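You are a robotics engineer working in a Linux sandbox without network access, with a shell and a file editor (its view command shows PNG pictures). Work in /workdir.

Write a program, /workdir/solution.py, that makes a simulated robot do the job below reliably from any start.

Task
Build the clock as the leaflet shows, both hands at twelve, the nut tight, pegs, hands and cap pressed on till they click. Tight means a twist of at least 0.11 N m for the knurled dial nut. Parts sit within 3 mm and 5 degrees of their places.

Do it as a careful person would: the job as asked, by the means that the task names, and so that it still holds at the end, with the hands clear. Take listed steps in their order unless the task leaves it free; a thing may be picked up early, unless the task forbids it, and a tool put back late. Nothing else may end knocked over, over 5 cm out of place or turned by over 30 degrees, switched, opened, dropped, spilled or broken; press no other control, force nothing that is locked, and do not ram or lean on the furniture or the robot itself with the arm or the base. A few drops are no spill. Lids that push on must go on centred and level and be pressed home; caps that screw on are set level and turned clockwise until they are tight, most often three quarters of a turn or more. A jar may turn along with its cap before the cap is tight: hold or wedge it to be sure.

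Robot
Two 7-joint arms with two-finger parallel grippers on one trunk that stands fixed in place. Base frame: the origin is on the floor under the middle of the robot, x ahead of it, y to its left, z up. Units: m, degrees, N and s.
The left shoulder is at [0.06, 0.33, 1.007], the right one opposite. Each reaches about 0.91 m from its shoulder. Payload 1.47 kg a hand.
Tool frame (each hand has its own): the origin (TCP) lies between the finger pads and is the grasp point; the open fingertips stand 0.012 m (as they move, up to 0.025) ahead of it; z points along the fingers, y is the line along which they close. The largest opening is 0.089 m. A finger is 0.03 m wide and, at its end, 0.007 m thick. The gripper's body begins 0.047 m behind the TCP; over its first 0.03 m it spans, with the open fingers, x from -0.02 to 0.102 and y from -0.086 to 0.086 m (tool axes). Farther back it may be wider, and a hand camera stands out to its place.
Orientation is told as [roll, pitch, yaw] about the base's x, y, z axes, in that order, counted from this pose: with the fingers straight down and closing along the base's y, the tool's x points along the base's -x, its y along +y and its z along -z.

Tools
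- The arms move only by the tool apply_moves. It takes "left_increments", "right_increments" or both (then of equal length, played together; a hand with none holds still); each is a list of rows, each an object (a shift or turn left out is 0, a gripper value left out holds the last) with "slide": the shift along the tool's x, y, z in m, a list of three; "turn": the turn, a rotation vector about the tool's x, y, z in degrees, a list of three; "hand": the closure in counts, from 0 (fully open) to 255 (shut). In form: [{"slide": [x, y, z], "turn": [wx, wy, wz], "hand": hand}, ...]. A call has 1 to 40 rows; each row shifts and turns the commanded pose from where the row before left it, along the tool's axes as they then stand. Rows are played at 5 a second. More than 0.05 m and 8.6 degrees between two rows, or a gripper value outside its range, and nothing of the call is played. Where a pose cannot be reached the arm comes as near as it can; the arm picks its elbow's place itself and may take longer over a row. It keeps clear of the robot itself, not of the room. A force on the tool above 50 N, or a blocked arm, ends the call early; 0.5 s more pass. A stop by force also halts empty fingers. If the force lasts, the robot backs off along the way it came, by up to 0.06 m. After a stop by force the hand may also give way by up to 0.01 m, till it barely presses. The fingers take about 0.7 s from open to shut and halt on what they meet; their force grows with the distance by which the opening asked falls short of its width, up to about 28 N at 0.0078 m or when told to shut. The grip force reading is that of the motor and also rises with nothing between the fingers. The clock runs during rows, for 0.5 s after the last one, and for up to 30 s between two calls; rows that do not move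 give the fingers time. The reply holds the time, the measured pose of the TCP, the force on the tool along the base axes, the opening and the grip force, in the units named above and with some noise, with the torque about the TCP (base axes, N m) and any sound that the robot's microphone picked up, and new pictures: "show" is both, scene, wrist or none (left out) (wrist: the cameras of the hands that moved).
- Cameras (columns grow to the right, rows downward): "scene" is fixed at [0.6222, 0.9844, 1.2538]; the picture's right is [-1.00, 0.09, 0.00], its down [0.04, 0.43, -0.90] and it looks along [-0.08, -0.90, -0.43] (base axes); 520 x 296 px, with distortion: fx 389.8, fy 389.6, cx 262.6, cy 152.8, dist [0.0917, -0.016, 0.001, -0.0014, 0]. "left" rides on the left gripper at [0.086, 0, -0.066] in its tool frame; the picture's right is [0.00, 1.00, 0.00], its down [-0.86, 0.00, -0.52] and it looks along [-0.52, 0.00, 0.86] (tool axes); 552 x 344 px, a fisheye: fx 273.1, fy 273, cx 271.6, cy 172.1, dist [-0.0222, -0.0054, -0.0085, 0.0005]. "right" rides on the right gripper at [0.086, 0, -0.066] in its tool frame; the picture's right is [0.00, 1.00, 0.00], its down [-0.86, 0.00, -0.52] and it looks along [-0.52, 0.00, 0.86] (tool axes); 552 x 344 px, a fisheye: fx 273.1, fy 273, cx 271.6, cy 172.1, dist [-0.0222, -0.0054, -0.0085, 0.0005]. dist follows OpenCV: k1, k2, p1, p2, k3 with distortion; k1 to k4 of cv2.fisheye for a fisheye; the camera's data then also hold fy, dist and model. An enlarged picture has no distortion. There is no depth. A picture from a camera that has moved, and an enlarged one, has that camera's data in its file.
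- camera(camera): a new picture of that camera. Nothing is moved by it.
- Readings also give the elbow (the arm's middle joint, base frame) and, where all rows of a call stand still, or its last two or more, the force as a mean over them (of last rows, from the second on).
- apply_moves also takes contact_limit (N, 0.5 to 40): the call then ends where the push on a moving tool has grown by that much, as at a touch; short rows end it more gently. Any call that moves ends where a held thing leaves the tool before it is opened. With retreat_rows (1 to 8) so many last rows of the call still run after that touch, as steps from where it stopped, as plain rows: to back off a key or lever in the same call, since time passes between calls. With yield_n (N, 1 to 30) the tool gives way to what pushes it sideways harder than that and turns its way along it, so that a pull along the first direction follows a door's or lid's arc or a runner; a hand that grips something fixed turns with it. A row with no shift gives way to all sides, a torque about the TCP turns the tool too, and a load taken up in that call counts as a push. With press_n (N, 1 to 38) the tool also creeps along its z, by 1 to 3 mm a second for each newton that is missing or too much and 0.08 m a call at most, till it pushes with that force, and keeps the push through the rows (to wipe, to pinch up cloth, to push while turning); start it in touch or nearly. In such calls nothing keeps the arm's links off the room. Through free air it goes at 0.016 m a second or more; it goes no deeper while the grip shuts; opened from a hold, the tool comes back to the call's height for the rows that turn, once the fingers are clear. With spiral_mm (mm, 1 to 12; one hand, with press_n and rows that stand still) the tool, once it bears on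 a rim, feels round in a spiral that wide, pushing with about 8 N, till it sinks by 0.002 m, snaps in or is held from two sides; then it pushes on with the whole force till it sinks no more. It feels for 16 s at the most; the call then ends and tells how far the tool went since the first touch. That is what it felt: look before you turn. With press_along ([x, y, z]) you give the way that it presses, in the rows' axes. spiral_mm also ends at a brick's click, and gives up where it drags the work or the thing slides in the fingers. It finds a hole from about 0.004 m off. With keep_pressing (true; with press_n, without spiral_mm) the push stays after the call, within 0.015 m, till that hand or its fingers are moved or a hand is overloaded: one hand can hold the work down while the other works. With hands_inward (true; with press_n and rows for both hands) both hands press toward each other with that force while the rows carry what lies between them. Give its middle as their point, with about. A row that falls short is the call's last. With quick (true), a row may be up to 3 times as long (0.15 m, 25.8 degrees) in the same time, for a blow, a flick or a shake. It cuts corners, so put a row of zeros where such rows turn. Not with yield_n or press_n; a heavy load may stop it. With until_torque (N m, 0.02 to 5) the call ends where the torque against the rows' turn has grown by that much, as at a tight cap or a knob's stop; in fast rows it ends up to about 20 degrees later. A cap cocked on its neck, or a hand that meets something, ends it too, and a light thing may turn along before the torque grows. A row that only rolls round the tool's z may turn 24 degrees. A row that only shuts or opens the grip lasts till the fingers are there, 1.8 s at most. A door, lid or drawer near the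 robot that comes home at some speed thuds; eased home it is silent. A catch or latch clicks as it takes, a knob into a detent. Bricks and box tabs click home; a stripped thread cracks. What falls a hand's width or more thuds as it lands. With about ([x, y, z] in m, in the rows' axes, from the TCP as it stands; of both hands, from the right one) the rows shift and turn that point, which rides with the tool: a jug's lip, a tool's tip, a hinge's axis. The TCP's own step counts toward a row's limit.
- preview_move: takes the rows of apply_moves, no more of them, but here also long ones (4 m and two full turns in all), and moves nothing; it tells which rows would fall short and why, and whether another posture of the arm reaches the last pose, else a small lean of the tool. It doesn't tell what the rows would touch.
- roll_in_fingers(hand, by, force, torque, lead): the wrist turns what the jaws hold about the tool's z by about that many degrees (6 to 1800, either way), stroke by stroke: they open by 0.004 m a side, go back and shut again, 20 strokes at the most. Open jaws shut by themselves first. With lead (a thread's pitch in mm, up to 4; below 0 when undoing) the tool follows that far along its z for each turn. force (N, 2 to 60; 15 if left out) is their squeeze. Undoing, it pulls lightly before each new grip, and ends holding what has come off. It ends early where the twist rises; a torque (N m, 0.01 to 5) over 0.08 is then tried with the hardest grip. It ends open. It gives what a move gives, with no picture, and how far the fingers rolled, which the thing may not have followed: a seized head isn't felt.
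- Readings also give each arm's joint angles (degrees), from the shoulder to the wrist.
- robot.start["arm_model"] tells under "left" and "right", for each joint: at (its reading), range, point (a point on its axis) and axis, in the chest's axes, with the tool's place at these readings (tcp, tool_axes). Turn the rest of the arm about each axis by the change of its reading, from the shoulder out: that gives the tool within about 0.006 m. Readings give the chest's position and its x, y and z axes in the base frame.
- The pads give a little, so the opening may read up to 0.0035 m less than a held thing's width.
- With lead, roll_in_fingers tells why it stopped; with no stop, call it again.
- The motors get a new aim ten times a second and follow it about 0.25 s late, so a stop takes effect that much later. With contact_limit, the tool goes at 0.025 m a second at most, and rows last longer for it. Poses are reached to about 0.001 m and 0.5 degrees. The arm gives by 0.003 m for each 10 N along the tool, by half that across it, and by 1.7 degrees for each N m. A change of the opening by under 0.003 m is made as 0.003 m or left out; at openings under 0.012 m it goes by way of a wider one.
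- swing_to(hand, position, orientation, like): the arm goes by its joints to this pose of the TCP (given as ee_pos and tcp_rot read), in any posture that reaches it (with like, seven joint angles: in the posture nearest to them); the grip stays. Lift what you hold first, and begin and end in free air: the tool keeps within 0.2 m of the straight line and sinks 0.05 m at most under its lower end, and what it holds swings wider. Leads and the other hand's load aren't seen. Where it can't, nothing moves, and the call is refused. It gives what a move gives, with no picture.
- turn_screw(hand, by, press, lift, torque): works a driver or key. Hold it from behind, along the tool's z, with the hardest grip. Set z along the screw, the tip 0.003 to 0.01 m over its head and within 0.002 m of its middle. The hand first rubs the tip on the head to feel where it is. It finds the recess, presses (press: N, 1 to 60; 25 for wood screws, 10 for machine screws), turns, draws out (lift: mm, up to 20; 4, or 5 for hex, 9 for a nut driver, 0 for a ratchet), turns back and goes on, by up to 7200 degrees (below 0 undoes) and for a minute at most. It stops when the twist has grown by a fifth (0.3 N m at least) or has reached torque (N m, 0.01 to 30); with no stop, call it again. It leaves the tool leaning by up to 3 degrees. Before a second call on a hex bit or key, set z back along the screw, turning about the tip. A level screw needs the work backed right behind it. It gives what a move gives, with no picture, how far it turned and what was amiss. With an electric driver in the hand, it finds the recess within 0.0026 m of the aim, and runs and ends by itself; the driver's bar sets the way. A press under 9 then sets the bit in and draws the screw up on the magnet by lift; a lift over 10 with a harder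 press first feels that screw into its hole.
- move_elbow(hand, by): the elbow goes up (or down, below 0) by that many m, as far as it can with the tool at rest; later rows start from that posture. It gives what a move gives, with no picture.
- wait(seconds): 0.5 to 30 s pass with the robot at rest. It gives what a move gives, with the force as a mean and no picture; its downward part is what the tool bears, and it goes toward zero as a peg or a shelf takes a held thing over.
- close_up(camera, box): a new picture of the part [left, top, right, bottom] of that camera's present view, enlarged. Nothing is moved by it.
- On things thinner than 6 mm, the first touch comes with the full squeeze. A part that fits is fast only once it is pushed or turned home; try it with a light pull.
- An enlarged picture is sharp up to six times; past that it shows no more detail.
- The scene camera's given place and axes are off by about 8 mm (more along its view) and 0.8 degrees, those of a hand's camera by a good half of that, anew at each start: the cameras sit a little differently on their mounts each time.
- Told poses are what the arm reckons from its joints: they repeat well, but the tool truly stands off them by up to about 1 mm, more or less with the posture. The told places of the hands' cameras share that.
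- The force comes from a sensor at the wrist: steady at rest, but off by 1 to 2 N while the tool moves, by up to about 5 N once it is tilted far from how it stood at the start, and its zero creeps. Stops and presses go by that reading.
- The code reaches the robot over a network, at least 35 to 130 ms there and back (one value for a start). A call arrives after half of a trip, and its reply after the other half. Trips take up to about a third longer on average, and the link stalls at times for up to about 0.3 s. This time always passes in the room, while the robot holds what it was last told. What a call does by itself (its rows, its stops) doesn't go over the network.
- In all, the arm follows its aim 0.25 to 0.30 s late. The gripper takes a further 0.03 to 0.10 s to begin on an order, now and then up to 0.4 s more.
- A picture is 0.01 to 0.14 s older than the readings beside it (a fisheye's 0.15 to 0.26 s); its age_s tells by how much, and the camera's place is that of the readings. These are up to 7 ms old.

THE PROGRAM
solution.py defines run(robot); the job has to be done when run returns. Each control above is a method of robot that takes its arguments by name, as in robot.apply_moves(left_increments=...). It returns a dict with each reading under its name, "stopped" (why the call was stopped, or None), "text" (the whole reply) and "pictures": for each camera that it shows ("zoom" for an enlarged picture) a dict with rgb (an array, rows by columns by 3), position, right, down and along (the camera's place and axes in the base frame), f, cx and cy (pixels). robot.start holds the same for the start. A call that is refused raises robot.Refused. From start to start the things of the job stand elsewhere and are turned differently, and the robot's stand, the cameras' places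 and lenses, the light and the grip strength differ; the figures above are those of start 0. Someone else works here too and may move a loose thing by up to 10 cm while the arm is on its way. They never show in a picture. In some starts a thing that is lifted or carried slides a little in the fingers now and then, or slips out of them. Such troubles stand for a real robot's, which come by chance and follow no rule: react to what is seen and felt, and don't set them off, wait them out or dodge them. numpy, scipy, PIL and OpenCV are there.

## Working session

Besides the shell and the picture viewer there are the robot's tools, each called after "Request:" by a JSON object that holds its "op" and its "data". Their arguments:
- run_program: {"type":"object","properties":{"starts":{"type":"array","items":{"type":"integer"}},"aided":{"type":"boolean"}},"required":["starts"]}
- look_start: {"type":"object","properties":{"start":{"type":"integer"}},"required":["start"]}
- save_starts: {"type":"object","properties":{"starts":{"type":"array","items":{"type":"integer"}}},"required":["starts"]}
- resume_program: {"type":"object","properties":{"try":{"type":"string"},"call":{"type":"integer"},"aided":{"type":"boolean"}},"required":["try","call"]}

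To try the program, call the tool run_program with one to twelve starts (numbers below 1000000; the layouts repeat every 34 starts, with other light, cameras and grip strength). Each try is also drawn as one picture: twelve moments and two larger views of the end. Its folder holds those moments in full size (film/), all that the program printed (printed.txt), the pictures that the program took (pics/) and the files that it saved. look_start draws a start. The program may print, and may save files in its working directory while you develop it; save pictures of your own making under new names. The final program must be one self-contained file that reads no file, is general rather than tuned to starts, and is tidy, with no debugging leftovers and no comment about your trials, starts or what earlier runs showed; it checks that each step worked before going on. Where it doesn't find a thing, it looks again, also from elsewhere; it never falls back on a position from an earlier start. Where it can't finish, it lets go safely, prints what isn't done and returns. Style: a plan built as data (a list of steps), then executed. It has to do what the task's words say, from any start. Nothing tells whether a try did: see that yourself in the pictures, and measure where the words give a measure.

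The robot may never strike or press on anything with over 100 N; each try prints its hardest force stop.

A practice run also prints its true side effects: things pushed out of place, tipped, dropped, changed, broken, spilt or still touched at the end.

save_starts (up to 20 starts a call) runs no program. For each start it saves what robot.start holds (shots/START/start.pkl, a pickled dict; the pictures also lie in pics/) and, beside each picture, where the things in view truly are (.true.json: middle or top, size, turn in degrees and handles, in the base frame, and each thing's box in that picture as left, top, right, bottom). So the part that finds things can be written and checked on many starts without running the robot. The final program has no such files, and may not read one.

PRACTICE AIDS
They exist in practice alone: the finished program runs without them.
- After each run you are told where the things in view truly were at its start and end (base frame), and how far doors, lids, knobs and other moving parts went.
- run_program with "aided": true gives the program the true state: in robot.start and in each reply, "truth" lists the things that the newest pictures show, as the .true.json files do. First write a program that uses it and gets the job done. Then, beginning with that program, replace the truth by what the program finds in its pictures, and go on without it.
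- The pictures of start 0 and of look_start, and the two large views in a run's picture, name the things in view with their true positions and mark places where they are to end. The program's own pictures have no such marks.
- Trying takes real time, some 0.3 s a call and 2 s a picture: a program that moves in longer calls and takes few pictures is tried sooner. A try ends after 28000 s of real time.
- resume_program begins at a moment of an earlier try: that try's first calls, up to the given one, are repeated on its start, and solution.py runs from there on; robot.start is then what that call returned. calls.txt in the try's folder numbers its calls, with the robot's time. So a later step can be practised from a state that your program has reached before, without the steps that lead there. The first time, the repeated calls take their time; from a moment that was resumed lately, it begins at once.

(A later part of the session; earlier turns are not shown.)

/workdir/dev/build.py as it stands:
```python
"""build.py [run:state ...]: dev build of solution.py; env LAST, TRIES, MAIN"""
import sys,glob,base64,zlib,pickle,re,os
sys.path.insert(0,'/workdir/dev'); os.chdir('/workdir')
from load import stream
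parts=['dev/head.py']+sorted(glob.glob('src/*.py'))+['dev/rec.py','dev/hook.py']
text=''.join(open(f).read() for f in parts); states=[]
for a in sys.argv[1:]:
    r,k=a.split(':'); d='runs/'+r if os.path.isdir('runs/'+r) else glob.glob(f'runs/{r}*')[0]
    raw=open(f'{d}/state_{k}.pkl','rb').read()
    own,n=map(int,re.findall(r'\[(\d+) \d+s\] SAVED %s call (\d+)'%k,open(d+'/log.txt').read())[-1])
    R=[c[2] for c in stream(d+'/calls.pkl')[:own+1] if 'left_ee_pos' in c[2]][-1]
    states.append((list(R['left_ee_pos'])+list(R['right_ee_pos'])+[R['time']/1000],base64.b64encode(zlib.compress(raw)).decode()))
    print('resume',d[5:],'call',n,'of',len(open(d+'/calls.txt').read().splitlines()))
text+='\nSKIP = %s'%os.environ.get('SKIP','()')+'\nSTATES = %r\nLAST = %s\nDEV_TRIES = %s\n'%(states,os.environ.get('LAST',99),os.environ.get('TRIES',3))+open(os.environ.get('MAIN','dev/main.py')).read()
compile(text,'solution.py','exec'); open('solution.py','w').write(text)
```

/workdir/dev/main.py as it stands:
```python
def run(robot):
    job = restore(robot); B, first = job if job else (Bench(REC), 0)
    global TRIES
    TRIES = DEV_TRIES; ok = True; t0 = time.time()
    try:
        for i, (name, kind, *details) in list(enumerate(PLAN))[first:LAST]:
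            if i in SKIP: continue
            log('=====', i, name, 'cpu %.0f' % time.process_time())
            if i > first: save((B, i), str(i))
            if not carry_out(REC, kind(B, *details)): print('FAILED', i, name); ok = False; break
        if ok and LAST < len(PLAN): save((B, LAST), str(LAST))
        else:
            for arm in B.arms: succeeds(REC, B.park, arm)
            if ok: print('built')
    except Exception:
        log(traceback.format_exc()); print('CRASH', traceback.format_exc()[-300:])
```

```bash
cd /workdir && sed -n '/^class Arm/,$p' src/a_core.py
```

```text
class Arm:
    """One arm with its gripper and its camera."""

    def __init__(self, robot, side):
        self.robot, self.side = robot, side
        self.linkage = Linkage(robot.start, side)
        self.shoulder = self.linkage.points[0]
        self.grip, self.clicked = None, False
        self.read(robot.start)
        self.lens = {key: robot.start["pictures"][side][key] for key in ("f", "cx", "cy", "dist")}
        self.frame_size = np.array(robot.start["pictures"][side]["rgb"].shape[1::-1])
        self.told_mounts = [self.pose.inverse() @ told_pose(robot.start["pictures"][side])]
        self.mount_error, self.grey, self.shades = np.zeros(6), np.ones(3), dict(PALETTE)

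    def read(self, reply):
        if self.side + "_ee_pos" in reply:
            get = lambda name: np.array(reply[f"{self.side}_{name}"], float)
            turn = Rotation.from_euler("xyz", get("tcp_rot"), degrees=True).as_matrix()
            self.pose = Pose(get("ee_pos"), turn @ FINGERS_DOWN)
            self.force, self.moment = get("force"), get("moment")
            self.opening, self.squeeze = float(get("opening")), float(get("grasp_force"))
            self.joints = get("joint angles")
        self.clicked |= "snap" in reply["text"] or "click" in reply["text"]
        return reply

    # -- reach

    def stretch(self, pose):
        """The distance from the shoulder to the wrist; the straight arm measures 0.649 m."""
        z = pose.R[:, 2]
        d = pose.p - 0.247 * z - self.shoulder
        return np.hypot(d @ z, np.linalg.norm(d - (d @ z) * z) - 0.076)

    def reaches(self, pose):
        return 0.25 < self.stretch(pose) < 0.632

    def can_take(self, pose):
        """Whether the joints allow the pose; slower to tell than the reach."""
        tool = self.linkage.forward(np.radians(self.linkage.posture(pose)))[0]
        return np.linalg.norm(tool.p - pose.p) < MM and np.linalg.norm(tool.turn_to(pose)) < 0.5

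    def bearing(self, point):
        return heading_of(point - self.shoulder)

    # -- motion

    def swing(self, goal, floor):
        """Goes by the joints, elbow up, to a pose over the goal, with the hand above the floor all the way."""
        boxes = hand_boxes(self.opening)
        for spare in np.arange(0.01, 0.2, 0.02):
            if lowest(self.pose, boxes) < floor + spare - 0.005:
                self.shift((floor + spare - lowest(self.pose, boxes)) * UP, step=0.025, rest=0)
            end = goal + max(0.0, floor + spare - lowest(goal, boxes)) * UP
            joints = self.linkage.posture(end)
            if all(lowest(self.linkage.forward(np.radians(angles))[0], boxes) > floor - 0.005
                   for angles in np.linspace(self.joints, joints, 12)):
                break
        stride = 160
        for _ in range(10):
            strides = np.ceil(np.abs(joints - self.joints).max() / stride)
            try:
                if strides <= 1:
                    return self.swing_to(end, joints)
                nearer = self.joints + (joints - self.joints) / strides
                self.swing_to(self.linkage.forward(np.radians(nearer))[0], nearer)
                stride = 160
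            except self.robot.Refused:                 # a sharply bent wrist has to unfold a little first
                stride = 25
        raise Trouble(f"the {self.side} arm finds no way")

    def swing_to(self, pose, joints):
        turn = Rotation.from_matrix(pose.R @ FINGERS_DOWN).as_euler("xyz", degrees=True)
        return self.checked(self.robot.swing_to(hand=self.side, position=pose.p.tolist(),
                                                orientation=turn.tolist(), like=joints.tolist()))

    def rows(self, poses, step, sweep):
        rows, last = [], self.pose
        for pose in poses:
            shift, turn = pose.p - last.p, last.turn_to(pose)
            count = int(max(1, np.ceil(np.linalg.norm(shift) / step),
                            np.ceil(np.linalg.norm(turn) / sweep)))
            axes = last.R
            for _ in range(count):
                rows.append({"slide": (shift @ axes / count).tolist(), "turn": (turn / count).tolist()})
                axes = axes @ Rotation.from_rotvec(turn / count, degrees=True).as_matrix()
            last = pose
        return rows

    def checked(self, reply, may_stop=False):
        self.read(reply)
        if "out of reach" in reply["text"]:
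            raise Trouble(f"the {self.side} arm falls short")
        if reply["stopped"] and not (may_stop and "asked" in reply["stopped"]):
            raise Trouble(reply["stopped"])
        return reply

    def play(self, rows, **options):
        for first in range(0, len(rows), 40):
            reply = self.robot.apply_moves(**{self.side + "_increments": rows[first:first + 40]}, **options)
            if self.checked(reply, may_stop=bool(options))["stopped"]:
                break
        return reply

    def move(self, *poses, step=0.04, sweep=8.0, opening=None, rest=1, **options):
        """Goes through the poses in straight lines and returns the reply."""
        rows = self.rows(poses, step, sweep) + [{"slide": [0, 0, 0]} for _ in range(rest)]
        if opening is not None:
            rows[0]["hand"] = self.counts(opening)
        return self.play(rows, **options)

    def shift(self, by, **options):
        return self.move(self.pose + by, **options)

    def pause(self):
        """Stands still for a fresh reading, and ends a push."""
        return self.move(self.pose)

    def settle(self, pose, within=0.25 * MM, tries=7):
        """Repeats a small move until the measured pose is the wanted one; height matters less."""
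        for count in range(tries):
            miss = (pose.p - self.pose.p) * [1, 1, 0.5]
            if (np.linalg.norm(miss) < within * (1 + 0.1 * count)
                    and np.linalg.norm(self.pose.turn_to(pose)) < 0.45):
                break
            share = 0.6 if np.linalg.norm(miss) < MM else 1.0
            turn = np.radians(self.pose.turn_to(pose))
            self.move(self.pose.nudged(share * np.r_[self.pose.local(pose.p), turn]), step=0.005)

    def lower(self, goal, limit=2.5, step=1.5 * MM):
        """Goes down to the goal or to a touch; returns how far above the goal it ended."""
        self.move(goal, step=step, contact_limit=limit)
        return self.pose.p[2] - goal.p[2]

    def rise(self, height):
        self.move(self.pose + min(height, 0.015) * UP, self.pose + height * UP, step=0.01)

    def give(self, load):
        """How far the aim must lie beyond the tool for it to push straight down with this load (N)."""
        return -load * MM * (UP + 0.44 * level(self.bearing(self.pose.p)))

    def press(self, most, travel, point):
        """Pushes down in steps until a click, keeping a point of the tool from wandering; returns its way down."""
        start, spot, idle, pushed = self.pose.p, self.pose(point), self.force, np.zeros(3)
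        for _ in range(24):
            load, moved = self.force - idle, self.pose(point) - spot
            trace(round(load[2]), round(-1000 * moved[2], 1))
            if self.clicked or load[2] > most or -moved[2] > travel or np.linalg.norm(moved[:2]) > 3 * MM:
                break
            step = self.give(3.0) + (0.3 * load * MM - 0.6 * moved) * [1, 1, 0]
            self.shift(step, step=1.5 * MM)
            pushed += step
        log('press', traced(), mm3(moved), self.clicked)
        with suppress(Trouble):                        # a part that sits fast may hold the hand back
            self.shift(self.pose.p - start - pushed, step=6 * MM)
        return -moved[2]

    @staticmethod
    def counts(opening):
        return int(np.clip(round(255 * (1 - opening / WIDEST)), 0, 255))

    def holds(self):
        """Whether the fingers still squeeze something of the gripped part's width; rubber is too soft to feel."""
        width = self.grip.width
        fits = max(0.5 * width, width - 6 * MM) < self.opening < width + 3 * MM
        return self.grip.part.soft or fits and self.squeeze > 3

    def jaws(self, opening, rest=1):
        return self.play([{"hand": self.counts(opening)}] + [{"slide": [0, 0, 0]}] * rest)

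    # -- sight

    @property
    def told_mount(self):
        return Pose(np.mean([mount.p for mount in self.told_mounts], axis=0),
                    Rotation.from_matrix([mount.R for mount in self.told_mounts]).mean().as_matrix())

    @property
    def mount(self):
        """The camera's place on the tool."""
        return self.told_mount.nudged(self.mount_error)

    def picture(self, point, radius):
        """An enlarged picture of a ball about a point that is given in the tool's frame."""
        d = self.mount.local(point)
        off_axis = np.arctan2(np.hypot(d[0], d[1]), d[2])
        bent = off_axis * (1 + np.polyval(np.r_[self.lens["dist"][::-1], 0], off_axis ** 2))
        middle = [self.lens["cx"], self.lens["cy"]] + self.lens["f"] * bent * unit(d[:2] + 1e-9)
        half = np.clip(self.lens["f"] * np.arctan2(radius, np.linalg.norm(d)), 40, 171)
        middle = np.clip(middle, half, self.frame_size - half)
        reply = self.robot.close_up(camera=self.side, box=np.r_[middle - half, middle + half].tolist())
        return reply["pictures"]["zoom"]

    def view(self, point, radius):
        picture = self.picture(self.pose.local(point), radius)
        return View(picture, told_pose(picture).nudged(self.mount_error), self.grey,
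                    [(self.pose, self.opening)], self.shades)

    def hand_view(self, point, radius):
        """Like view, with the point and the result in the tool's frame."""
        return View(self.picture(point, radius), self.mount, self.grey, [(Pose(), self.opening)], self.shades)

    def aim(self, point, distance, heading, tilt=25.0, above=10.0, aside=0.0):
        """A pose that shows the point from this distance, so many degrees off the camera's axis."""
        R, mount = lean(heading, tilt), self.mount
        sight = mount.R @ spin([1, 0, 0], above) @ spin([0, 1, 0], aside) @ UP
        return Pose(point - R @ (mount.p + distance * sight), R)
```

```bash
cd /workdir && python dev/final.py /tmp/final_check.py; TRIES=12 python dev/build.py; wc -l solution.py; cp -r src /tmp/src_061; df -h /workdir | tail -1
```

```text
long 1704 121 """Carries a part to a free place; one that lies on a wrong face is ti
unused in layers 846 {'pose'}
unused in layers 926 {'pose'}
unused in guesses 951 {'view', 'half'}
unused in layers 1127 {'pose'}
unused in stances 1861 {'arm', 'pose'}
unused in looks_right 1887 {'view', 'pose'}
unused in look_in_hand 2046 {'arm'}
never read []
undefined set()
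/tmp/final_check.py 2407 lines
2552 solution.py
/dev/vda        252G   12G   70G  15% /
```

Request:
{"op": "run_program", "data": {"starts": [146,147,148,149,150,151,152,153,154,155,170,171]}}

```text
start 146: the program ran to its end; ended at 2024 s after 1604 calls; force stops 0; side effects: ck peg9 on the floor; picture: runs/061_start146/film.png
truly, at the start (base frame, m): clock case middle [0.746, -0.105, 0.756], turned -89.0 degrees; clock movement middle [0.618, 0.176, 0.772], turned -82.0 degrees; printed clock dial middle [0.745, 0.272, 0.781], turned -82.0 degrees; rubber washer middle [0.595, 0.26, 0.755], turned -82.0 degrees; brass washer middle [0.585, 0.332, 0.755], turned -82.0 degrees; teal hour peg middle [0.605, -0.337, 0.752], turned -8.0 degrees; teal hour peg middle [0.61, -0.378, 0.751], turned 22.0 degrees; orange hour peg middle [0.663, -0.331, 0.751], turned -51.0 degrees; teal hour peg middle [0.685, -0.247, 0.758], turned -88.0 degrees; teal hour peg middle [0.61, -0.256, 0.751], turned -29.0 degrees; orange hour peg middle [0.727, -0.226, 0.751], turned 35.0 degrees; teal hour peg middle [0.663, -0.274, 0.751], turned 29.0 degrees; teal hour peg middle [0.655, -0.422, 0.751], turned -81.0 degrees; orange hour peg middle [0.729, -0.385, 0.751], turned -22.0 degrees; teal hour peg middle [0.71, -0.296, 0.751], turned -85.0 degrees; teal hour peg middle [0.756, -0.322, 0.751], turned -81.0 degrees
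truly, at the end (base frame, m): clock case middle [0.767, -0.101, 0.756], turned -84.0 degrees; clock movement middle [0.754, -0.103, 0.773], turned -85.0 degrees; printed clock dial middle [0.749, -0.103, 0.765], turned -84.0 degrees; rubber washer middle [0.749, -0.103, 0.762], turned -113.0 degrees; brass washer middle [0.585, 0.332, 0.755], turned -82.0 degrees; teal hour peg middle [0.605, -0.337, 0.752], turned 32.0 degrees; teal hour peg middle [0.61, -0.378, 0.751], turned 22.0 degrees; orange hour peg middle [0.687, -0.109, 0.766], turned -24.0 degrees; teal hour peg middle [0.685, -0.247, 0.758], turned -88.0 degrees; teal hour peg middle [0.61, -0.255, 0.751], turned -29.0 degrees; orange hour peg middle [0.754, -0.164, 0.766], turned -25.0 degrees; teal hour peg middle [0.663, -0.274, 0.751], turned 29.0 degrees; teal hour peg middle [0.655, -0.422, 0.751], turned -81.0 degrees; orange hour peg middle [0.558, -0.336, 0.006], turned 106.0 degrees; teal hour peg middle [0.71, -0.296, 0.751], turned -85.0 degrees; teal hour peg middle [0.756, -0.321, 0.751], turned -81.0 degrees
  trouble: stopped in row 4 (left hand): the arm was blocked; the commanded pose is now the measured one
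  trouble: stopped in row 4 (right hand): the arm was blocked; the commanded pose is now the measured one
  trouble: no orange peg is found
  trouble: no orange peg is found
  trouble: no orange peg is found
  trouble: no orange peg is found
  trouble: no orange peg is found
  trouble: no orange peg is found
  trouble: no orange peg is found
  trouble: no orange peg is found
  trouble: no orange peg is found
  trouble: no orange peg is found
  trouble: no orange peg is found
  trouble: no orange peg is found
FAILED 9 press an orange peg in at 9

start 147: the program ran to its end; ended at 2394 s after 1628 calls; force stops 0; side effects: none; picture: runs/061_start147/film.png
truly, at the start (base frame, m): clock case middle [0.701, 0.008, 0.754], turned -87.0 degrees; clock movement middle [0.563, 0.239, 0.771], turned -85.0 degrees; printed clock dial middle [0.704, 0.333, 0.781], turned -85.0 degrees; rubber washer middle [0.544, 0.331, 0.753], turned -85.0 degrees; brass washer middle [0.538, 0.407, 0.753], turned -85.0 degrees; teal hour peg middle [0.541, -0.273, 0.75], turned 146.0 degrees; teal hour peg middle [0.567, -0.334, 0.757], turned -87.0 degrees; orange hour peg middle [0.621, -0.28, 0.757], turned -87.0 degrees; teal hour peg middle [0.599, -0.121, 0.743], turned 114.0 degrees; teal hour peg middle [0.488, -0.191, 0.743], turned 68.0 degrees; orange hour peg middle [0.651, -0.156, 0.75], turned 35.0 degrees; teal hour peg middle [0.616, -0.215, 0.75], turned 15.0 degrees; teal hour peg middle [0.604, -0.336, 0.75], turned -100.0 degrees; orange hour peg middle [0.727, -0.344, 0.75], turned 14.0 degrees; teal hour peg middle [0.675, -0.226, 0.757], turned -87.0 degrees; teal hour peg middle [0.654, -0.296, 0.75], turned -2.0 degrees
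truly, at the end (base frame, m): clock case middle [0.697, 0.008, 0.754], turned -87.0 degrees; clock movement middle [0.683, 0.006, 0.773], turned -87.0 degrees; printed clock dial middle [0.677, 0.007, 0.764], turned -87.0 degrees; rubber washer middle [0.677, 0.006, 0.761], turned -106.0 degrees; brass washer middle [0.677, 0.007, 0.767], turned -130.0 degrees; teal hour peg middle [0.707, 0.065, 0.765], turned -34.0 degrees; teal hour peg middle [0.733, 0.042, 0.765], turned -56.0 degrees; orange hour peg middle [0.681, -0.059, 0.765], turned -69.0 degrees; teal hour peg middle [0.642, 0.062, 0.765], turned 166.0 degrees; teal hour peg middle [0.713, -0.049, 0.765], turned -155.0 degrees; orange hour peg middle [0.674, 0.072, 0.765], turned -2.0 degrees; teal hour peg middle [0.622, -0.029, 0.765], turned -8.0 degrees; teal hour peg middle [0.619, 0.037, 0.765], turned -57.0 degrees; orange hour peg middle [0.743, 0.01, 0.765], turned -27.0 degrees; teal hour peg middle [0.736, -0.023, 0.765], turned -73.0 degrees; teal hour peg middle [0.647, -0.052, 0.765], turned 2.0 degrees
built

start 148: the program ran to its end; ended at 2347 s after 1732 calls; force stops 0; side effects: none; picture: runs/061_start148/film.png
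truly, at the start (base frame, m): clock case middle [0.672, -0.043, 0.748], turned -96.0 degrees; clock movement middle [0.582, 0.201, 0.764], turned -88.0 degrees; printed clock dial middle [0.716, 0.281, 0.772], turned -88.0 degrees; rubber washer middle [0.569, 0.286, 0.747], turned -88.0 degrees; brass washer middle [0.566, 0.357, 0.747], turned -88.0 degrees; teal hour peg middle [0.547, -0.309, 0.75], turned -90.0 degrees; teal hour peg middle [0.516, -0.339, 0.748], turned -81.0 degrees; orange hour peg middle [0.575, -0.295, 0.743], turned -130.0 degrees; teal hour peg middle [0.576, -0.165, 0.738], turned -1.0 degrees; teal hour peg middle [0.535, -0.221, 0.743], turned 174.0 degrees; orange hour peg middle [0.652, -0.214, 0.75], turned -90.0 degrees; teal hour peg middle [0.579, -0.237, 0.743], turned -154.0 degrees; teal hour peg middle [0.579, -0.339, 0.743], turned -71.0 degrees; orange hour peg middle [0.651, -0.356, 0.75], turned -90.0 degrees; teal hour peg middle [0.651, -0.262, 0.75], turned -90.0 degrees; teal hour peg middle [0.651, -0.309, 0.75], turned -90.0 degrees
truly, at the end (base frame, m): clock case middle [0.661, -0.042, 0.748], turned -94.0 degrees; clock movement middle [0.648, -0.041, 0.765], turned -94.0 degrees; printed clock dial middle [0.642, -0.041, 0.757], turned -94.0 degrees; rubber washer middle [0.643, -0.041, 0.754], turned -113.0 degrees; brass washer middle [0.642, -0.041, 0.76], turned -26.0 degrees; teal hour peg middle [0.67, -0.096, 0.758], turned -68.0 degrees; teal hour peg middle [0.616, 0.013, 0.758], turned -37.0 degrees; orange hour peg middle [0.704, -0.045, 0.758], turned -17.0 degrees; teal hour peg middle [0.609, -0.092, 0.758], turned -96.0 degrees; teal hour peg middle [0.593, -0.007, 0.758], turned -18.0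 degrees; orange hour peg middle [0.639, -0.102, 0.758], turned -78.0 degrees; teal hour peg middle [0.589, -0.068, 0.758], turned -21.0 degrees; teal hour peg middle [0.677, 0.009, 0.759], turned -15.0 degrees; orange hour peg middle [0.582, -0.037, 0.758], turned -58.0 degrees; teal hour peg middle [0.693, -0.075, 0.758], turned -74.0 degrees; teal hour peg middle [0.697, -0.014, 0.758], turned -63.0 degrees
  trouble: the movement has moved
  trouble: the orange peg is not in the fingers
  trouble: the fingers hold more than the teal peg
  trouble: stopped in row 4 (left hand): the held thing left the tool; the commanded pose is now the measured one
built

start 149: the program ran to its end; ended at 2476 s after 1738 calls; force stops 0; side effects: none; picture: runs/061_start149/film.png
truly, at the start (base frame, m): clock case middle [0.674, -0.027, 0.751], turned -88.0 degrees; clock movement middle [0.5, 0.211, 0.767], turned -84.0 degrees; printed clock dial middle [0.631, 0.303, 0.776], turned -84.0 degrees; rubber washer middle [0.48, 0.297, 0.75], turned -84.0 degrees; brass washer middle [0.473, 0.369, 0.75], turned -84.0 degrees; teal hour peg middle [0.54, -0.342, 0.748], turned 16.0 degrees; teal hour peg middle [0.586, -0.405, 0.747], turned 21.0 degrees; orange hour peg middle [0.596, -0.33, 0.747], turned -72.0 degrees; teal hour peg middle [0.587, -0.161, 0.741], turned -102.0 degrees; teal hour peg middle [0.537, -0.174, 0.741], turned 33.0 degrees; orange hour peg middle [0.646, -0.196, 0.747], turned -10.0 degrees; teal hour peg middle [0.603, -0.254, 0.747], turned 71.0 degrees; teal hour peg middle [0.615, -0.386, 0.747], turned -16.0 degrees; orange hour peg middle [0.681, -0.358, 0.754], turned -82.0 degrees; teal hour peg middle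 [0.699, -0.281, 0.747], turned 115.0 degrees; teal hour peg middle [0.686, -0.332, 0.747], turned 31.0 degrees
truly, at the end (base frame, m): clock case middle [0.667, -0.023, 0.751], turned -87.0 degrees; clock movement middle [0.655, -0.024, 0.769], turned -87.0 degrees; printed clock dial middle [0.648, -0.025, 0.761], turned -87.0 degrees; rubber washer middle [0.649, -0.024, 0.758], turned -66.0 degrees; brass washer middle [0.648, -0.025, 0.764], turned -71.0 degrees; teal hour peg middle [0.677, 0.031, 0.761], turned -7.0 degrees; teal hour peg middle [0.597, -0.058, 0.762], turned 7.0 degrees; orange hour peg middle [0.645, 0.037, 0.762], turned -54.0 degrees; teal hour peg middle [0.615, 0.027, 0.761], turned -174.0 degrees; teal hour peg middle [0.701, 0.01, 0.762], turned -28.0 degrees; orange hour peg middle [0.587, -0.028, 0.762], turned -21.0 degrees; teal hour peg middle [0.593, 0.003, 0.761], turned -6.0 degrees; teal hour peg middle [0.621, -0.08, 0.761], turned -56.0 degrees; orange hour peg middle [0.711, -0.021, 0.761], turned 17.0 degrees; teal hour peg middle [0.704, -0.052, 0.761], turned -31.0 degrees; teal hour peg middle [0.683, -0.076, 0.761], turned -7.0 degrees
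  trouble: the orange peg is not in the fingers
built

start 150: the program ran to its end; ended at 2378 s after 1689 calls; force stops 0; side effects: none; picture: runs/061_start150/film.png
truly, at the start (base frame, m): clock case middle [0.67, -0.062, 0.747], turned -89.0 degrees; clock movement middle [0.573, 0.189, 0.765], turned -156.0 degrees; printed clock dial middle [0.721, 0.286, 0.772], turned -89.0 degrees; rubber washer middle [0.574, 0.294, 0.746], turned -89.0 degrees; brass washer middle [0.573, 0.365, 0.746], turned -89.0 degrees; teal hour peg middle [0.504, -0.315, 0.743], turned 37.0 degrees; teal hour peg middle [0.514, -0.38, 0.743], turned -1.0 degrees; orange hour peg middle [0.556, -0.331, 0.743], turned 7.0 degrees; teal hour peg middle [0.537, -0.162, 0.737], turned -157.0 degrees; teal hour peg middle [0.474, -0.225, 0.737], turned -167.0 degrees; orange hour peg middle [0.605, -0.184, 0.747], turned -132.0 degrees; teal hour peg middle [0.558, -0.28, 0.743], turned 110.0 degrees; teal hour peg middle [0.569, -0.357, 0.749], turned -94.0 degrees; orange hour peg middle [0.622, -0.393, 0.743], turned 88.0 degrees; teal hour peg middle [0.648, -0.287, 0.743], turned -19.0 degrees; teal hour peg middle [0.624, -0.314, 0.749], turned -94.0 degrees
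truly, at the end (base frame, m): clock case middle [0.661, -0.061, 0.747], turned -87.0 degrees; clock movement middle [0.649, -0.061, 0.764], turned -88.0 degrees; printed clock dial middle [0.643, -0.062, 0.757], turned -87.0 degrees; rubber washer middle [0.644, -0.062, 0.754], turned -118.0 degrees; brass washer middle [0.643, -0.062, 0.759], turned -128.0 degrees; teal hour peg middle [0.671, -0.008, 0.758], turned -17.0 degrees; teal hour peg middle [0.592, -0.094, 0.757], turned -25.0 degrees; orange hour peg middle [0.646, -0.122, 0.757], turned -47.0 degrees; teal hour peg middle [0.59, -0.034, 0.758], turned -16.0 degrees; teal hour peg middle [0.611, -0.011, 0.757], turned -40.0 degrees; orange hour peg middle [0.583, -0.064, 0.757], turned -46.0 degrees; teal hour peg middle [0.694, -0.029, 0.757], turned -19.0 degrees; teal hour peg middle [0.615, -0.115, 0.758], turned -70.0 degrees; orange hour peg middle [0.704, -0.059, 0.757], turned -18.0 degrees; teal hour peg middle [0.697, -0.089, 0.757], turned -45.0 degrees; teal hour peg middle [0.676, -0.113, 0.757], turned -77.0 degrees
built

start 151: the program ran to its end; ended at 3658 s after 2585 calls; force stops 0; side effects: none; picture: runs/061_start151/film.png
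truly, at the start (base frame, m): clock case middle [0.721, -0.071, 0.747], turned -92.0 degrees; clock movement middle [0.618, 0.189, 0.763], turned -80.0 degrees; printed clock dial middle [0.737, 0.284, 0.771], turned -80.0 degrees; rubber washer middle [0.594, 0.269, 0.746], turned -80.0 degrees; brass washer middle [0.582, 0.338, 0.746], turned -80.0 degrees; teal hour peg middle [0.561, -0.339, 0.743], turned -49.0 degrees; teal hour peg middle [0.567, -0.428, 0.743], turned 179.0 degrees; orange hour peg middle [0.628, -0.345, 0.75], turned -92.0 degrees; teal hour peg middle [0.557, -0.191, 0.738], turned 36.0 degrees; teal hour peg middle [0.599, -0.225, 0.743], turned 85.0 degrees; orange hour peg middle [0.652, -0.24, 0.743], turned 152.0 degrees; teal hour peg middle [0.629, -0.299, 0.75], turned -92.0 degrees; teal hour peg middle [0.617, -0.387, 0.743], turned -4.0 degrees; orange hour peg middle [0.677, -0.393, 0.75], turned -92.0 degrees; teal hour peg middle [0.68, -0.301, 0.75], turned -92.0 degrees; teal hour peg middle [0.678, -0.347, 0.75], turned -92.0 degrees
truly, at the end (base frame, m): clock case middle [0.715, -0.069, 0.747], turned -94.0 degrees; clock movement middle [0.703, -0.067, 0.764], turned -94.0 degrees; printed clock dial middle [0.697, -0.068, 0.757], turned -94.0 degrees; rubber washer middle [0.698, -0.067, 0.754], turned 135.0 degrees; brass washer middle [0.697, -0.067, 0.759], turned -112.0 degrees; teal hour peg middle [0.672, -0.014, 0.757], turned -129.0 degrees; teal hour peg middle [0.649, -0.034, 0.757], turned -152.0 degrees; orange hour peg middle [0.693, -0.126, 0.757], turned -74.0 degrees; teal hour peg middle [0.731, -0.018, 0.757], turned -29.0 degrees; teal hour peg middle [0.751, -0.042, 0.757], turned 39.0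 degrees; orange hour peg middle [0.638, -0.063, 0.757], turned -48.0 degrees; teal hour peg middle [0.664, -0.116, 0.757], turned -79.0 degrees; teal hour peg middle [0.644, -0.093, 0.757], turned -24.0 degrees; orange hour peg middle [0.756, -0.072, 0.757], turned -65.0 degrees; teal hour peg middle [0.723, -0.121, 0.757], turned -78.0 degrees; teal hour peg middle [0.746, -0.101, 0.757], turned -74.0 degrees
  trouble: the movement has moved
  trouble: stopped in row 2 (left hand): the held thing left the tool; the commanded pose is now the measured one
  trouble: no rubber washer is found
  trouble: stopped in row 3 (left hand): the held thing left the tool; the commanded pose is now the measured one
  trouble: the part does not sit in its place
  trouble: stopped in row 3 (left hand): the held thing left the tool; the commanded pose is now the measured one
  trouble: the part does not sit in its place
  trouble: stopped in row 5 (left hand): the held thing left the tool; the commanded pose is now the measured one
  trouble: the part does not sit in its place
  trouble: stopped in row 3 (left hand): the held thing left the tool; the commanded pose is now the measured one
  trouble: the cap does not come to lie so that it can be taken
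built

start 152: the program ran to its end; ended at 2566 s after 1767 calls; force stops 0; side effects: none; picture: runs/061_start152/film.png
truly, at the start (base frame, m): clock case middle [0.652, -0.013, 0.766], turned -95.0 degrees; clock movement middle [0.57, 0.253, 0.783], turned -101.0 degrees; printed clock dial middle [0.731, 0.305, 0.792], turned -101.0 degrees; rubber washer middle [0.577, 0.346, 0.765], turned -101.0 degrees; brass washer middle [0.592, 0.422, 0.764], turned -101.0 degrees; teal hour peg middle [0.521, -0.307, 0.761], turned 45.0 degrees; teal hour peg middle [0.532, -0.35, 0.761], turned -18.0 degrees; orange hour peg middle [0.577, -0.303, 0.761], turned 17.0 degrees; teal hour peg middle [0.595, -0.145, 0.762], turned -117.0 degrees; teal hour peg middle [0.531, -0.173, 0.768], turned -95.0 degrees; orange hour peg middle [0.662, -0.185, 0.761], turned -42.0 degrees; teal hour peg middle [0.583, -0.228, 0.768], turned -95.0 degrees; teal hour peg middle [0.566, -0.342, 0.761], turned -95.0 degrees; orange hour peg middle [0.617, -0.333, 0.761], turned 144.0 degrees; teal hour peg middle [0.62, -0.231, 0.761], turned 46.0 degrees; teal hour peg middle [0.616, -0.274, 0.761], turned -39.0 degrees
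truly, at the end (base frame, m): clock case middle [0.646, -0.012, 0.766], turned -96.0 degrees; clock movement middle [0.632, -0.01, 0.784], turned -96.0 degrees; printed clock dial middle [0.626, -0.01, 0.776], turned -96.0 degrees; rubber washer middle [0.626, -0.009, 0.773], turned -143.0 degrees; brass washer middle [0.625, -0.01, 0.779], turned -147.0 degrees; teal hour peg middle [0.653, -0.07, 0.777], turned -46.0 degrees; teal hour peg middle [0.566, -0.037, 0.777], turned -47.0 degrees; orange hour peg middle [0.619, -0.075, 0.777], turned -25.0 degrees; teal hour peg middle [0.599, 0.05, 0.777], turned -13.0 degrees; teal hour peg middle [0.686, 0.017, 0.777], turned -84.0 degrees; orange hour peg middle [0.633, 0.056, 0.777], turned -15.0 degrees; teal hour peg middle [0.679, -0.048, 0.777], turned -82.0 degrees; teal hour peg middle [0.665, 0.044, 0.777], turned -37.0 degrees; orange hour peg middle [0.561, -0.003, 0.777], turned -22.0 degrees; teal hour peg middle [0.587, -0.063, 0.777], turned -26.0 degrees; teal hour peg middle [0.573, 0.029, 0.777], turned -41.0 degrees
built

start 153: the program ran to its end; ended at 2093 s after 1614 calls; force stops 0; side effects: ck peg12 on the floor; picture: runs/061_start153/film.png
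truly, at the start (base frame, m): clock case middle [0.666, -0.025, 0.753], turned -89.0 degrees; clock movement middle [0.556, 0.261, 0.77], turned -96.0 degrees; printed clock dial middle [0.713, 0.329, 0.78], turned -96.0 degrees; rubber washer middle [0.554, 0.355, 0.752], turned -96.0 degrees; brass washer middle [0.562, 0.432, 0.752], turned -96.0 degrees; teal hour peg middle [0.501, -0.261, 0.756], turned -98.0 degrees; teal hour peg middle [0.494, -0.312, 0.756], turned -98.0 degrees; orange hour peg middle [0.533, -0.289, 0.748], turned -3.0 degrees; teal hour peg middle [0.615, -0.147, 0.748], turned -80.0 degrees; teal hour peg middle [0.524, -0.135, 0.748], turned -104.0 degrees; orange hour peg middle [0.628, -0.174, 0.756], turned -98.0 degrees; teal hour peg middle [0.542, -0.221, 0.748], turned -85.0 degrees; teal hour peg middle [0.56, -0.336, 0.748], turned -81.0 degrees; orange hour peg middle [0.606, -0.328, 0.756], turned -98.0 degrees; teal hour peg middle [0.621, -0.225, 0.756], turned -98.0 degrees; teal hour peg middle [0.614, -0.276, 0.756], turned -98.0 degrees
truly, at the end (base frame, m): clock case middle [0.665, -0.024, 0.753], turned -90.0 degrees; clock movement middle [0.652, -0.025, 0.771], turned -90.0 degrees; printed clock dial middle [0.646, -0.024, 0.763], turned -90.0 degrees; rubber washer middle [0.645, -0.025, 0.76], turned -133.0 degrees; brass washer middle [0.562, 0.432, 0.752], turned -96.0 degrees; teal hour peg middle [0.501, -0.261, 0.756], turned -98.0 degrees; teal hour peg middle [0.494, -0.312, 0.756], turned -98.0 degrees; orange hour peg middle [0.645, -0.091, 0.764], turned -24.0 degrees; teal hour peg middle [0.615, -0.147, 0.748], turned -80.0 degrees; teal hour peg middle [0.524, -0.135, 0.748], turned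 -104.0 degrees; orange hour peg middle [0.711, -0.025, 0.764], turned -86.0 degrees; teal hour peg middle [0.542, -0.221, 0.748], turned -85.0 degrees; teal hour peg middle [0.56, -0.336, 0.748], turned -81.0 degrees; orange hour peg middle [0.579, -0.024, 0.764], turned -70.0 degrees; teal hour peg middle [0.621, -0.225, 0.756], turned -98.0 degrees; teal hour peg middle [0.614, -0.276, 0.756], turned -98.0 degrees
  trouble: stopped in row 4 (right hand): the held thing left the tool; the commanded pose is now the measured one
  trouble: no orange peg is found
  trouble: no orange peg is found
  trouble: no orange peg is found
  trouble: no orange peg is found
  trouble: no orange peg is found
  trouble: no orange peg is found
  trouble: no orange peg is found
  trouble: no orange peg is found
  trouble: no orange peg is found
  trouble: no orange peg is found
  trouble: no orange peg is found
  trouble: no orange peg is found
FAILED 9 press an orange peg in at 9

start 154: the program ran to its end; ended at 2801 s after 2254 calls; force stops 0; side effects: ck rubber on the floor; picture: runs/061_start154/film.png
truly, at the start (base frame, m): clock case middle [0.653, 0.027, 0.767], turned -87.0 degrees; clock movement middle [0.538, 0.245, 0.785], turned -85.0 degrees; printed clock dial middle [0.684, 0.344, 0.795], turned -85.0 degrees; rubber washer middle [0.518, 0.34, 0.766], turned -85.0 degrees; brass washer middle [0.511, 0.42, 0.765], turned -85.0 degrees; teal hour peg middle [0.508, -0.224, 0.762], turned 39.0 degrees; teal hour peg middle [0.516, -0.288, 0.762], turned 120.0 degrees; orange hour peg middle [0.588, -0.221, 0.762], turned 25.0 degrees; teal hour peg middle [0.592, -0.135, 0.769], turned -91.0 degrees; teal hour peg middle [0.533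, -0.113, 0.762], turned 51.0 degrees; orange hour peg middle [0.625, -0.103, 0.763], turned -47.0 degrees; teal hour peg middle [0.591, -0.188, 0.769], turned -91.0 degrees; teal hour peg middle [0.578, -0.282, 0.762], turned -74.0 degrees; orange hour peg middle [0.672, -0.338, 0.762], turned 5.0 degrees; teal hour peg middle [0.65, -0.189, 0.769], turned -91.0 degrees; teal hour peg middle [0.634, -0.222, 0.762], turned 57.0 degrees
truly, at the end (base frame, m): clock case middle [0.653, 0.027, 0.767], turned -86.0 degrees; clock movement middle [0.639, 0.026, 0.786], turned -87.0 degrees; printed clock dial middle [0.684, 0.344, 0.795], turned -85.0 degrees; rubber washer middle [0.439, 0.125, 0.01], turned -48.0 degrees; brass washer middle [0.511, 0.42, 0.765], turned -85.0 degrees; teal hour peg middle [0.508, -0.224, 0.762], turned 39.0 degrees; teal hour peg middle [0.516, -0.288, 0.762], turned 120.0 degrees; orange hour peg middle [0.588, -0.221, 0.762], turned 25.0 degrees; teal hour peg middle [0.592, -0.135, 0.769], turned -91.0 degrees; teal hour peg middle [0.533, -0.113, 0.762], turned 51.0 degrees; orange hour peg middle [0.625, -0.103, 0.763], turned -47.0 degrees; teal hour peg middle [0.591, -0.188, 0.769], turned -91.0 degrees; teal hour peg middle [0.578, -0.282, 0.762], turned -74.0 degrees; orange hour peg middle [0.672, -0.338, 0.762], turned 5.0 degrees; teal hour peg middle [0.65, -0.189, 0.769], turned -91.0 degrees; teal hour peg middle [0.634, -0.222, 0.762], turned 57.0 degrees
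  trouble: stopped in row 5 (left hand): the held thing left the tool; the commanded pose is now the measured one
  trouble: no rubber washer is found
  trouble: no rubber washer is found
  trouble: no rubber washer is found
  trouble: no rubber washer is found
  trouble: no rubber washer is found
  trouble: no rubber washer is found
  trouble: no rubber washer is found
  trouble: no rubber washer is found
  trouble: no rubber washer is found
  trouble: no rubber washer is found
  trouble: no rubber washer is found
FAILED 4 put the rubber washer on the shaft

start 155: the program ran to its end; ended at 2370 s after 1749 calls; force stops 0; side effects: none; picture: runs/061_start155/film.png
truly, at the start (base frame, m): clock case middle [0.694, 0.12, 0.757], turned -83.0 degrees; clock movement middle [0.569, 0.393, 0.773], turned -95.0 degrees; printed clock dial middle [0.711, 0.457, 0.782], turned -95.0 degrees; rubber washer middle [0.566, 0.479, 0.756], turned -95.0 degrees; brass washer middle [0.572, 0.549, 0.756], turned -95.0 degrees; teal hour peg middle [0.585, -0.208, 0.753], turned 82.0 degrees; teal hour peg middle [0.591, -0.249, 0.753], turned 92.0 degrees; orange hour peg middle [0.686, -0.191, 0.753], turned 121.0 degrees; teal hour peg middle [0.645, -0.032, 0.758], turned -87.0 degrees; teal hour peg middle [0.592, -0.07, 0.76], turned -86.0 degrees; orange hour peg middle [0.707, -0.009, 0.747], turned -120.0 degrees; teal hour peg middle [0.648, -0.114, 0.76], turned -86.0 degrees; teal hour peg middle [0.645, -0.242, 0.753], turned 93.0 degrees; orange hour peg middle [0.748, -0.259, 0.753], turned 123.0 degrees; teal hour peg middle [0.7, -0.11, 0.76], turned -86.0 degrees; teal hour peg middle [0.703, -0.157, 0.76], turned -86.0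 degrees
truly, at the end (base frame, m): clock case middle [0.685, 0.118, 0.757], turned -82.0 degrees; clock movement middle [0.673, 0.116, 0.774], turned -83.0 degrees; printed clock dial middle [0.667, 0.115, 0.767], turned -82.0 degrees; rubber washer middle [0.668, 0.115, 0.764], turned -127.0 degrees; brass washer middle [0.667, 0.116, 0.769], turned -122.0 degrees; teal hour peg middle [0.63, 0.164, 0.767], turned -31.0 degrees; teal hour peg middle [0.69, 0.172, 0.767], turned -23.0 degrees; orange hour peg middle [0.659, 0.176, 0.767], turned -26.0 degrees; teal hour peg middle [0.62, 0.079, 0.767], turned -10.0 degrees; teal hour peg middle [0.715, 0.153, 0.767], turned -77.0 degrees; orange hour peg middle [0.676, 0.056, 0.767], turned -7.0 degrees; teal hour peg middle [0.645, 0.06, 0.767], turned -73.0 degrees; teal hour peg middle [0.611, 0.139, 0.767], turned -32.0 degrees; orange hour peg middle [0.727, 0.124, 0.767], turned -28.0 degrees; teal hour peg middle [0.705, 0.068, 0.767], turned -70.0 degrees; teal hour peg middle [0.723, 0.093, 0.767], turned -67.0 degrees
  trouble: stopped in row 22 (left hand): the held thing left the tool; the commanded pose is now the measured one
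  trouble: stopped in row 2 (right hand): the held thing left the tool; the commanded pose is now the measured one
  trouble: the nut is not in the fingers
built

start 170: the program ran to its end; ended at 2274 s after 1654 calls; force stops 0; side effects: none; picture: runs/061_start170/film.png
truly, at the start (base frame, m): clock case middle [0.693, 0.034, 0.76], turned -89.0 degrees; clock movement middle [0.548, 0.281, 0.776], turned -90.0 degrees; printed clock dial middle [0.684, 0.358, 0.785], turned -90.0 degrees; rubber washer middle [0.537, 0.366, 0.759], turned -90.0 degrees; brass washer middle [0.537, 0.438, 0.759], turned -90.0 degrees; teal hour peg middle [0.505, -0.272, 0.75], turned -152.0 degrees; teal hour peg middle [0.547, -0.298, 0.76], turned -145.0 degrees; orange hour peg middle [0.627, -0.226, 0.762], turned -87.0 degrees; teal hour peg middle [0.622, -0.131, 0.762], turned -87.0 degrees; teal hour peg middle [0.588, -0.113, 0.756], turned -77.0 degrees; orange hour peg middle [0.693, -0.076, 0.75], turned -32.0 degrees; teal hour peg middle [0.603, -0.165, 0.756], turned -175.0 degrees; teal hour peg middle [0.63, -0.273, 0.762], turned -87.0 degrees; orange hour peg middle [0.645, -0.324, 0.756], turned -108.0 degrees; teal hour peg middle [0.692, -0.162, 0.756], turned 34.0 degrees; teal hour peg middle [0.68, -0.223, 0.762], turned -87.0 degrees
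truly, at the end (base frame, m): clock case middle [0.687, 0.035, 0.76], turned -89.0 degrees; clock movement middle [0.675, 0.034, 0.777], turned -89.0 degrees; printed clock dial middle [0.668, 0.034, 0.77], turned -89.0 degrees; rubber washer middle [0.669, 0.034, 0.767], turned -123.0 degrees; brass washer middle [0.669, 0.035, 0.772], turned -133.0 degrees; teal hour peg middle [0.721, 0.066, 0.77], turned -29.0 degrees; teal hour peg middle [0.637, 0.086, 0.77], turned -34.0 degrees; orange hour peg middle [0.67, -0.026, 0.77], turned -71.0 degrees; teal hour peg middle [0.64, -0.019, 0.77], turned -75.0 degrees; teal hour peg middle [0.698, 0.088, 0.77], turned -146.0 degrees; orange hour peg middle [0.73, 0.036, 0.77], turned -40.0 degrees; teal hour peg middle [0.616, 0.064, 0.77], turned -16.0 degrees; teal hour peg middle [0.722, 0.005, 0.77], turned -65.0 degrees; orange hour peg middle [0.608, 0.033, 0.77], turned -18.0 degrees; teal hour peg middle [0.617, 0.003, 0.77], turned -20.0 degrees; teal hour peg middle [0.7, -0.018, 0.77], turned -71.0 degrees
built

start 171: the program ran to its end; ended at 5046 s after 3772 calls; force stops 0; side effects: none; picture: runs/061_start171/film.png
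truly, at the start (base frame, m): clock case middle [0.644, -0.043, 0.757], turned -79.0 degrees; clock movement middle [0.49, 0.237, 0.773], turned -89.0 degrees; printed clock dial middle [0.625, 0.315, 0.782], turned -89.0 degrees; rubber washer middle [0.478, 0.322, 0.757], turned -89.0 degrees; brass washer middle [0.476, 0.393, 0.756], turned -89.0 degrees; teal hour peg middle [0.552, -0.304, 0.753], turned -37.0 degrees; teal hour peg middle [0.582, -0.394, 0.753], turned 147.0 degrees; orange hour peg middle [0.61, -0.311, 0.753], turned 50.0 degrees; teal hour peg middle [0.609, -0.209, 0.76], turned -83.0 degrees; teal hour peg middle [0.56, -0.16, 0.748], turned 130.0 degrees; orange hour peg middle [0.667, -0.152, 0.748], turned 39.0 degrees; teal hour peg middle [0.615, -0.256, 0.76], turned -83.0 degrees; teal hour peg middle [0.626, -0.406, 0.753], turned -97.0 degrees; orange hour peg middle [0.728, -0.349, 0.753], turned 3.0 degrees; teal hour peg middle [0.641, -0.244, 0.753], turned -12.0 degrees; teal hour peg middle [0.705, -0.307, 0.753], turned 117.0 degrees
truly, at the end (base frame, m): clock case middle [0.637, -0.04, 0.757], turned -81.0 degrees; clock movement middle [0.624, -0.042, 0.774], turned -81.0 degrees; printed clock dial middle [0.619, -0.043, 0.767], turned -81.0 degrees; rubber washer middle [0.619, -0.044, 0.764], turned -84.0 degrees; brass washer middle [0.477, 0.393, 0.756], turned -89.0 degrees; teal hour peg middle [0.64, 0.014, 0.768], turned -40.0 degrees; teal hour peg middle [0.85, -0.085, 0.748], turned -10.0 degrees; orange hour peg middle [0.629, -0.103, 0.768], turned -27.0 degrees; teal hour peg middle [0.597, -0.099, 0.768], turned -74.0 degrees; teal hour peg middle [0.675, -0.064, 0.768], turned -33.0 degrees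; orange hour peg middle [0.609, 0.017, 0.768], turned -35.0 degrees; teal hour peg middle [0.572, -0.081, 0.768], turned -66.0 degrees; teal hour peg middle [0.58, 0.004, 0.768], turned -178.0 degrees; orange hour peg middle [0.678, -0.033, 0.768], turned -42.0 degrees; teal hour peg middle [0.657, -0.09, 0.768], turned -46.0 degrees; teal hour peg middle [0.562, -0.022, 0.767], turned -46.0 degrees
  trouble: the movement has moved
  trouble: stopped (left hand): the held thing left the tool; the commanded pose is now the measured one
  trouble: stopped (left hand): the held thing left the tool; the commanded pose is now the measured one
  trouble: stopped in row 4 (right hand): the held thing left the tool; the commanded pose is now the measured one
  trouble: no teal peg is found
  trouble: no teal peg is found
  trouble: no teal peg is found
  trouble: no teal peg is found
  trouble: no teal peg is found
  trouble: no teal peg is found
  trouble: no teal peg is found
  trouble: no teal peg is found
  trouble: no teal peg is found
  trouble: no teal peg is found
  trouble: no teal peg is found
  trouble: no teal peg is found
FAILED 17 press a teal peg in at 11
```

```bash
cd /workdir; for s in 146 153 154 171 151; do echo "=== $s"; grep -n "TROUBLE\|=====" runs/061_start$s/log.txt | grep -B1 TROUBLE | cut -c1-120 | head -14; done
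```

```text
=== 146
97:[222 300s] ===== 6 press an orange peg in at 12 cpu 14
121:[322 435s] TROUBLE stopped in row 4 (left hand): the arm was blocked; the commanded pose is now the measured one
125:[352 479s] TROUBLE stopped in row 4 (right hand): the arm was blocked; the commanded pose is now the measured one
--
192:[629 842s] ===== 9 press an orange peg in at 9 cpu 29
210:[704 935s] TROUBLE no orange peg is found
228:[785 1033s] TROUBLE no orange peg is found
247:[866 1134s] TROUBLE no orange peg is found
266:[947 1235s] TROUBLE no orange peg is found
284:[1028 1330s] TROUBLE no orange peg is found
305:[1109 1428s] TROUBLE no orange peg is found
324:[1190 1526s] TROUBLE no orange peg is found
342:[1271 1624s] TROUBLE no orange peg is found
361:[1352 1718s] TROUBLE no orange peg is found
=== 153
148:[382 522s] ===== 8 press an orange peg in at 6 cpu 19
160:[412 566s] TROUBLE stopped in row 4 (right hand): the held thing left the tool; the commanded pose is now the measur
176:[485 653s] ===== 9 press an orange peg in at 9 cpu 26
215:[573 761s] TROUBLE no orange peg is found
258:[658 870s] TROUBLE no orange peg is found
301:[743 977s] TROUBLE no orange peg is found
344:[839 1102s] TROUBLE no orange peg is found
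385:[924 1209s] TROUBLE no orange peg is found
427:[1009 1317s] TROUBLE no orange peg is found
472:[1105 1441s] TROUBLE no orange peg is found
516:[1212 1578s] TROUBLE no orange peg is found
560:[1308 1702s] TROUBLE no orange peg is found
601:[1404 1823s] TROUBLE no orange peg is found
644:[1500 1946s] TROUBLE no orange peg is found
=== 154
69:[116 132s] ===== 4 put the rubber washer on the shaft cpu 9
81:[136 157s] TROUBLE stopped in row 5 (left hand): the held thing left the tool; the commanded pose is now the measured
314:[320 380s] TROUBLE no rubber washer is found
513:[552 665s] TROUBLE no rubber washer is found
695:[772 942s] TROUBLE no rubber washer is found
882:[959 1173s] TROUBLE no rubber washer is found
1067:[1148 1405s] TROUBLE no rubber washer is found
1249:[1348 1653s] TROUBLE no rubber washer is found
1434:[1520 1868s] TROUBLE no rubber washer is found
1617:[1695 2086s] TROUBLE no rubber washer is found
1804:[1883 2325s] TROUBLE no rubber washer is found
1986:[2061 2557s] TROUBLE no rubber washer is found
2166:[2248 2793s] TROUBLE no rubber washer is found
=== 171
51:[66 75s] ===== 3 put the movement in the case cpu 6
60:[95 109s] TROUBLE the movement has moved
--
274:[811 1095s] ===== 12 press a teal peg in at 4 cpu 34
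292:[857 1160s] TROUBLE stopped (left hand): the held thing left the tool; the commanded pose is now the measured one
--
351:[1067 1431s] ===== 15 press a teal peg in at 8 cpu 42
369:[1140 1536s] TROUBLE stopped (left hand): the held thing left the tool; the commanded pose is now the measured one
395:[1214 1640s] TROUBLE stopped in row 4 (right hand): the held thing left the tool; the commanded pose is now the meas
--
437:[1395 1890s] ===== 17 press a teal peg in at 11 cpu 57
510:[1571 2122s] TROUBLE no teal peg is found
584:[1778 2402s] TROUBLE no teal peg is found
657:[1961 2653s] TROUBLE no teal peg is found
=== 151
43:[72 90s] ===== 3 put the movement in the case cpu 7
52:[101 129s] TROUBLE the movement has moved
73:[189 246s] ===== 4 put the rubber washer on the shaft cpu 15
96:[217 288s] TROUBLE stopped in row 2 (left hand): the held thing left the tool; the commanded pose is now the measured
319:[465 598s] TROUBLE no rubber washer is found
505:[668 851s] TROUBLE stopped in row 3 (left hand): the held thing left the tool; the commanded pose is now the measure
512:[696 892s] TROUBLE the part does not sit in its place
519:[724 929s] TROUBLE stopped in row 3 (left hand): the held thing left the tool; the commanded pose is now the measure
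526:[749 963s] TROUBLE the part does not sit in its place
532:[774 999s] TROUBLE stopped in row 5 (left hand): the held thing left the tool; the commanded pose is now the measure
539:[798 1032s] TROUBLE the part does not sit in its place
544:[825 1069s] TROUBLE stopped in row 3 (left hand): the held thing left the tool; the commanded pose is now the measur
--
933:[2211 3129s] ===== 22 press the cap on cpu 90
```

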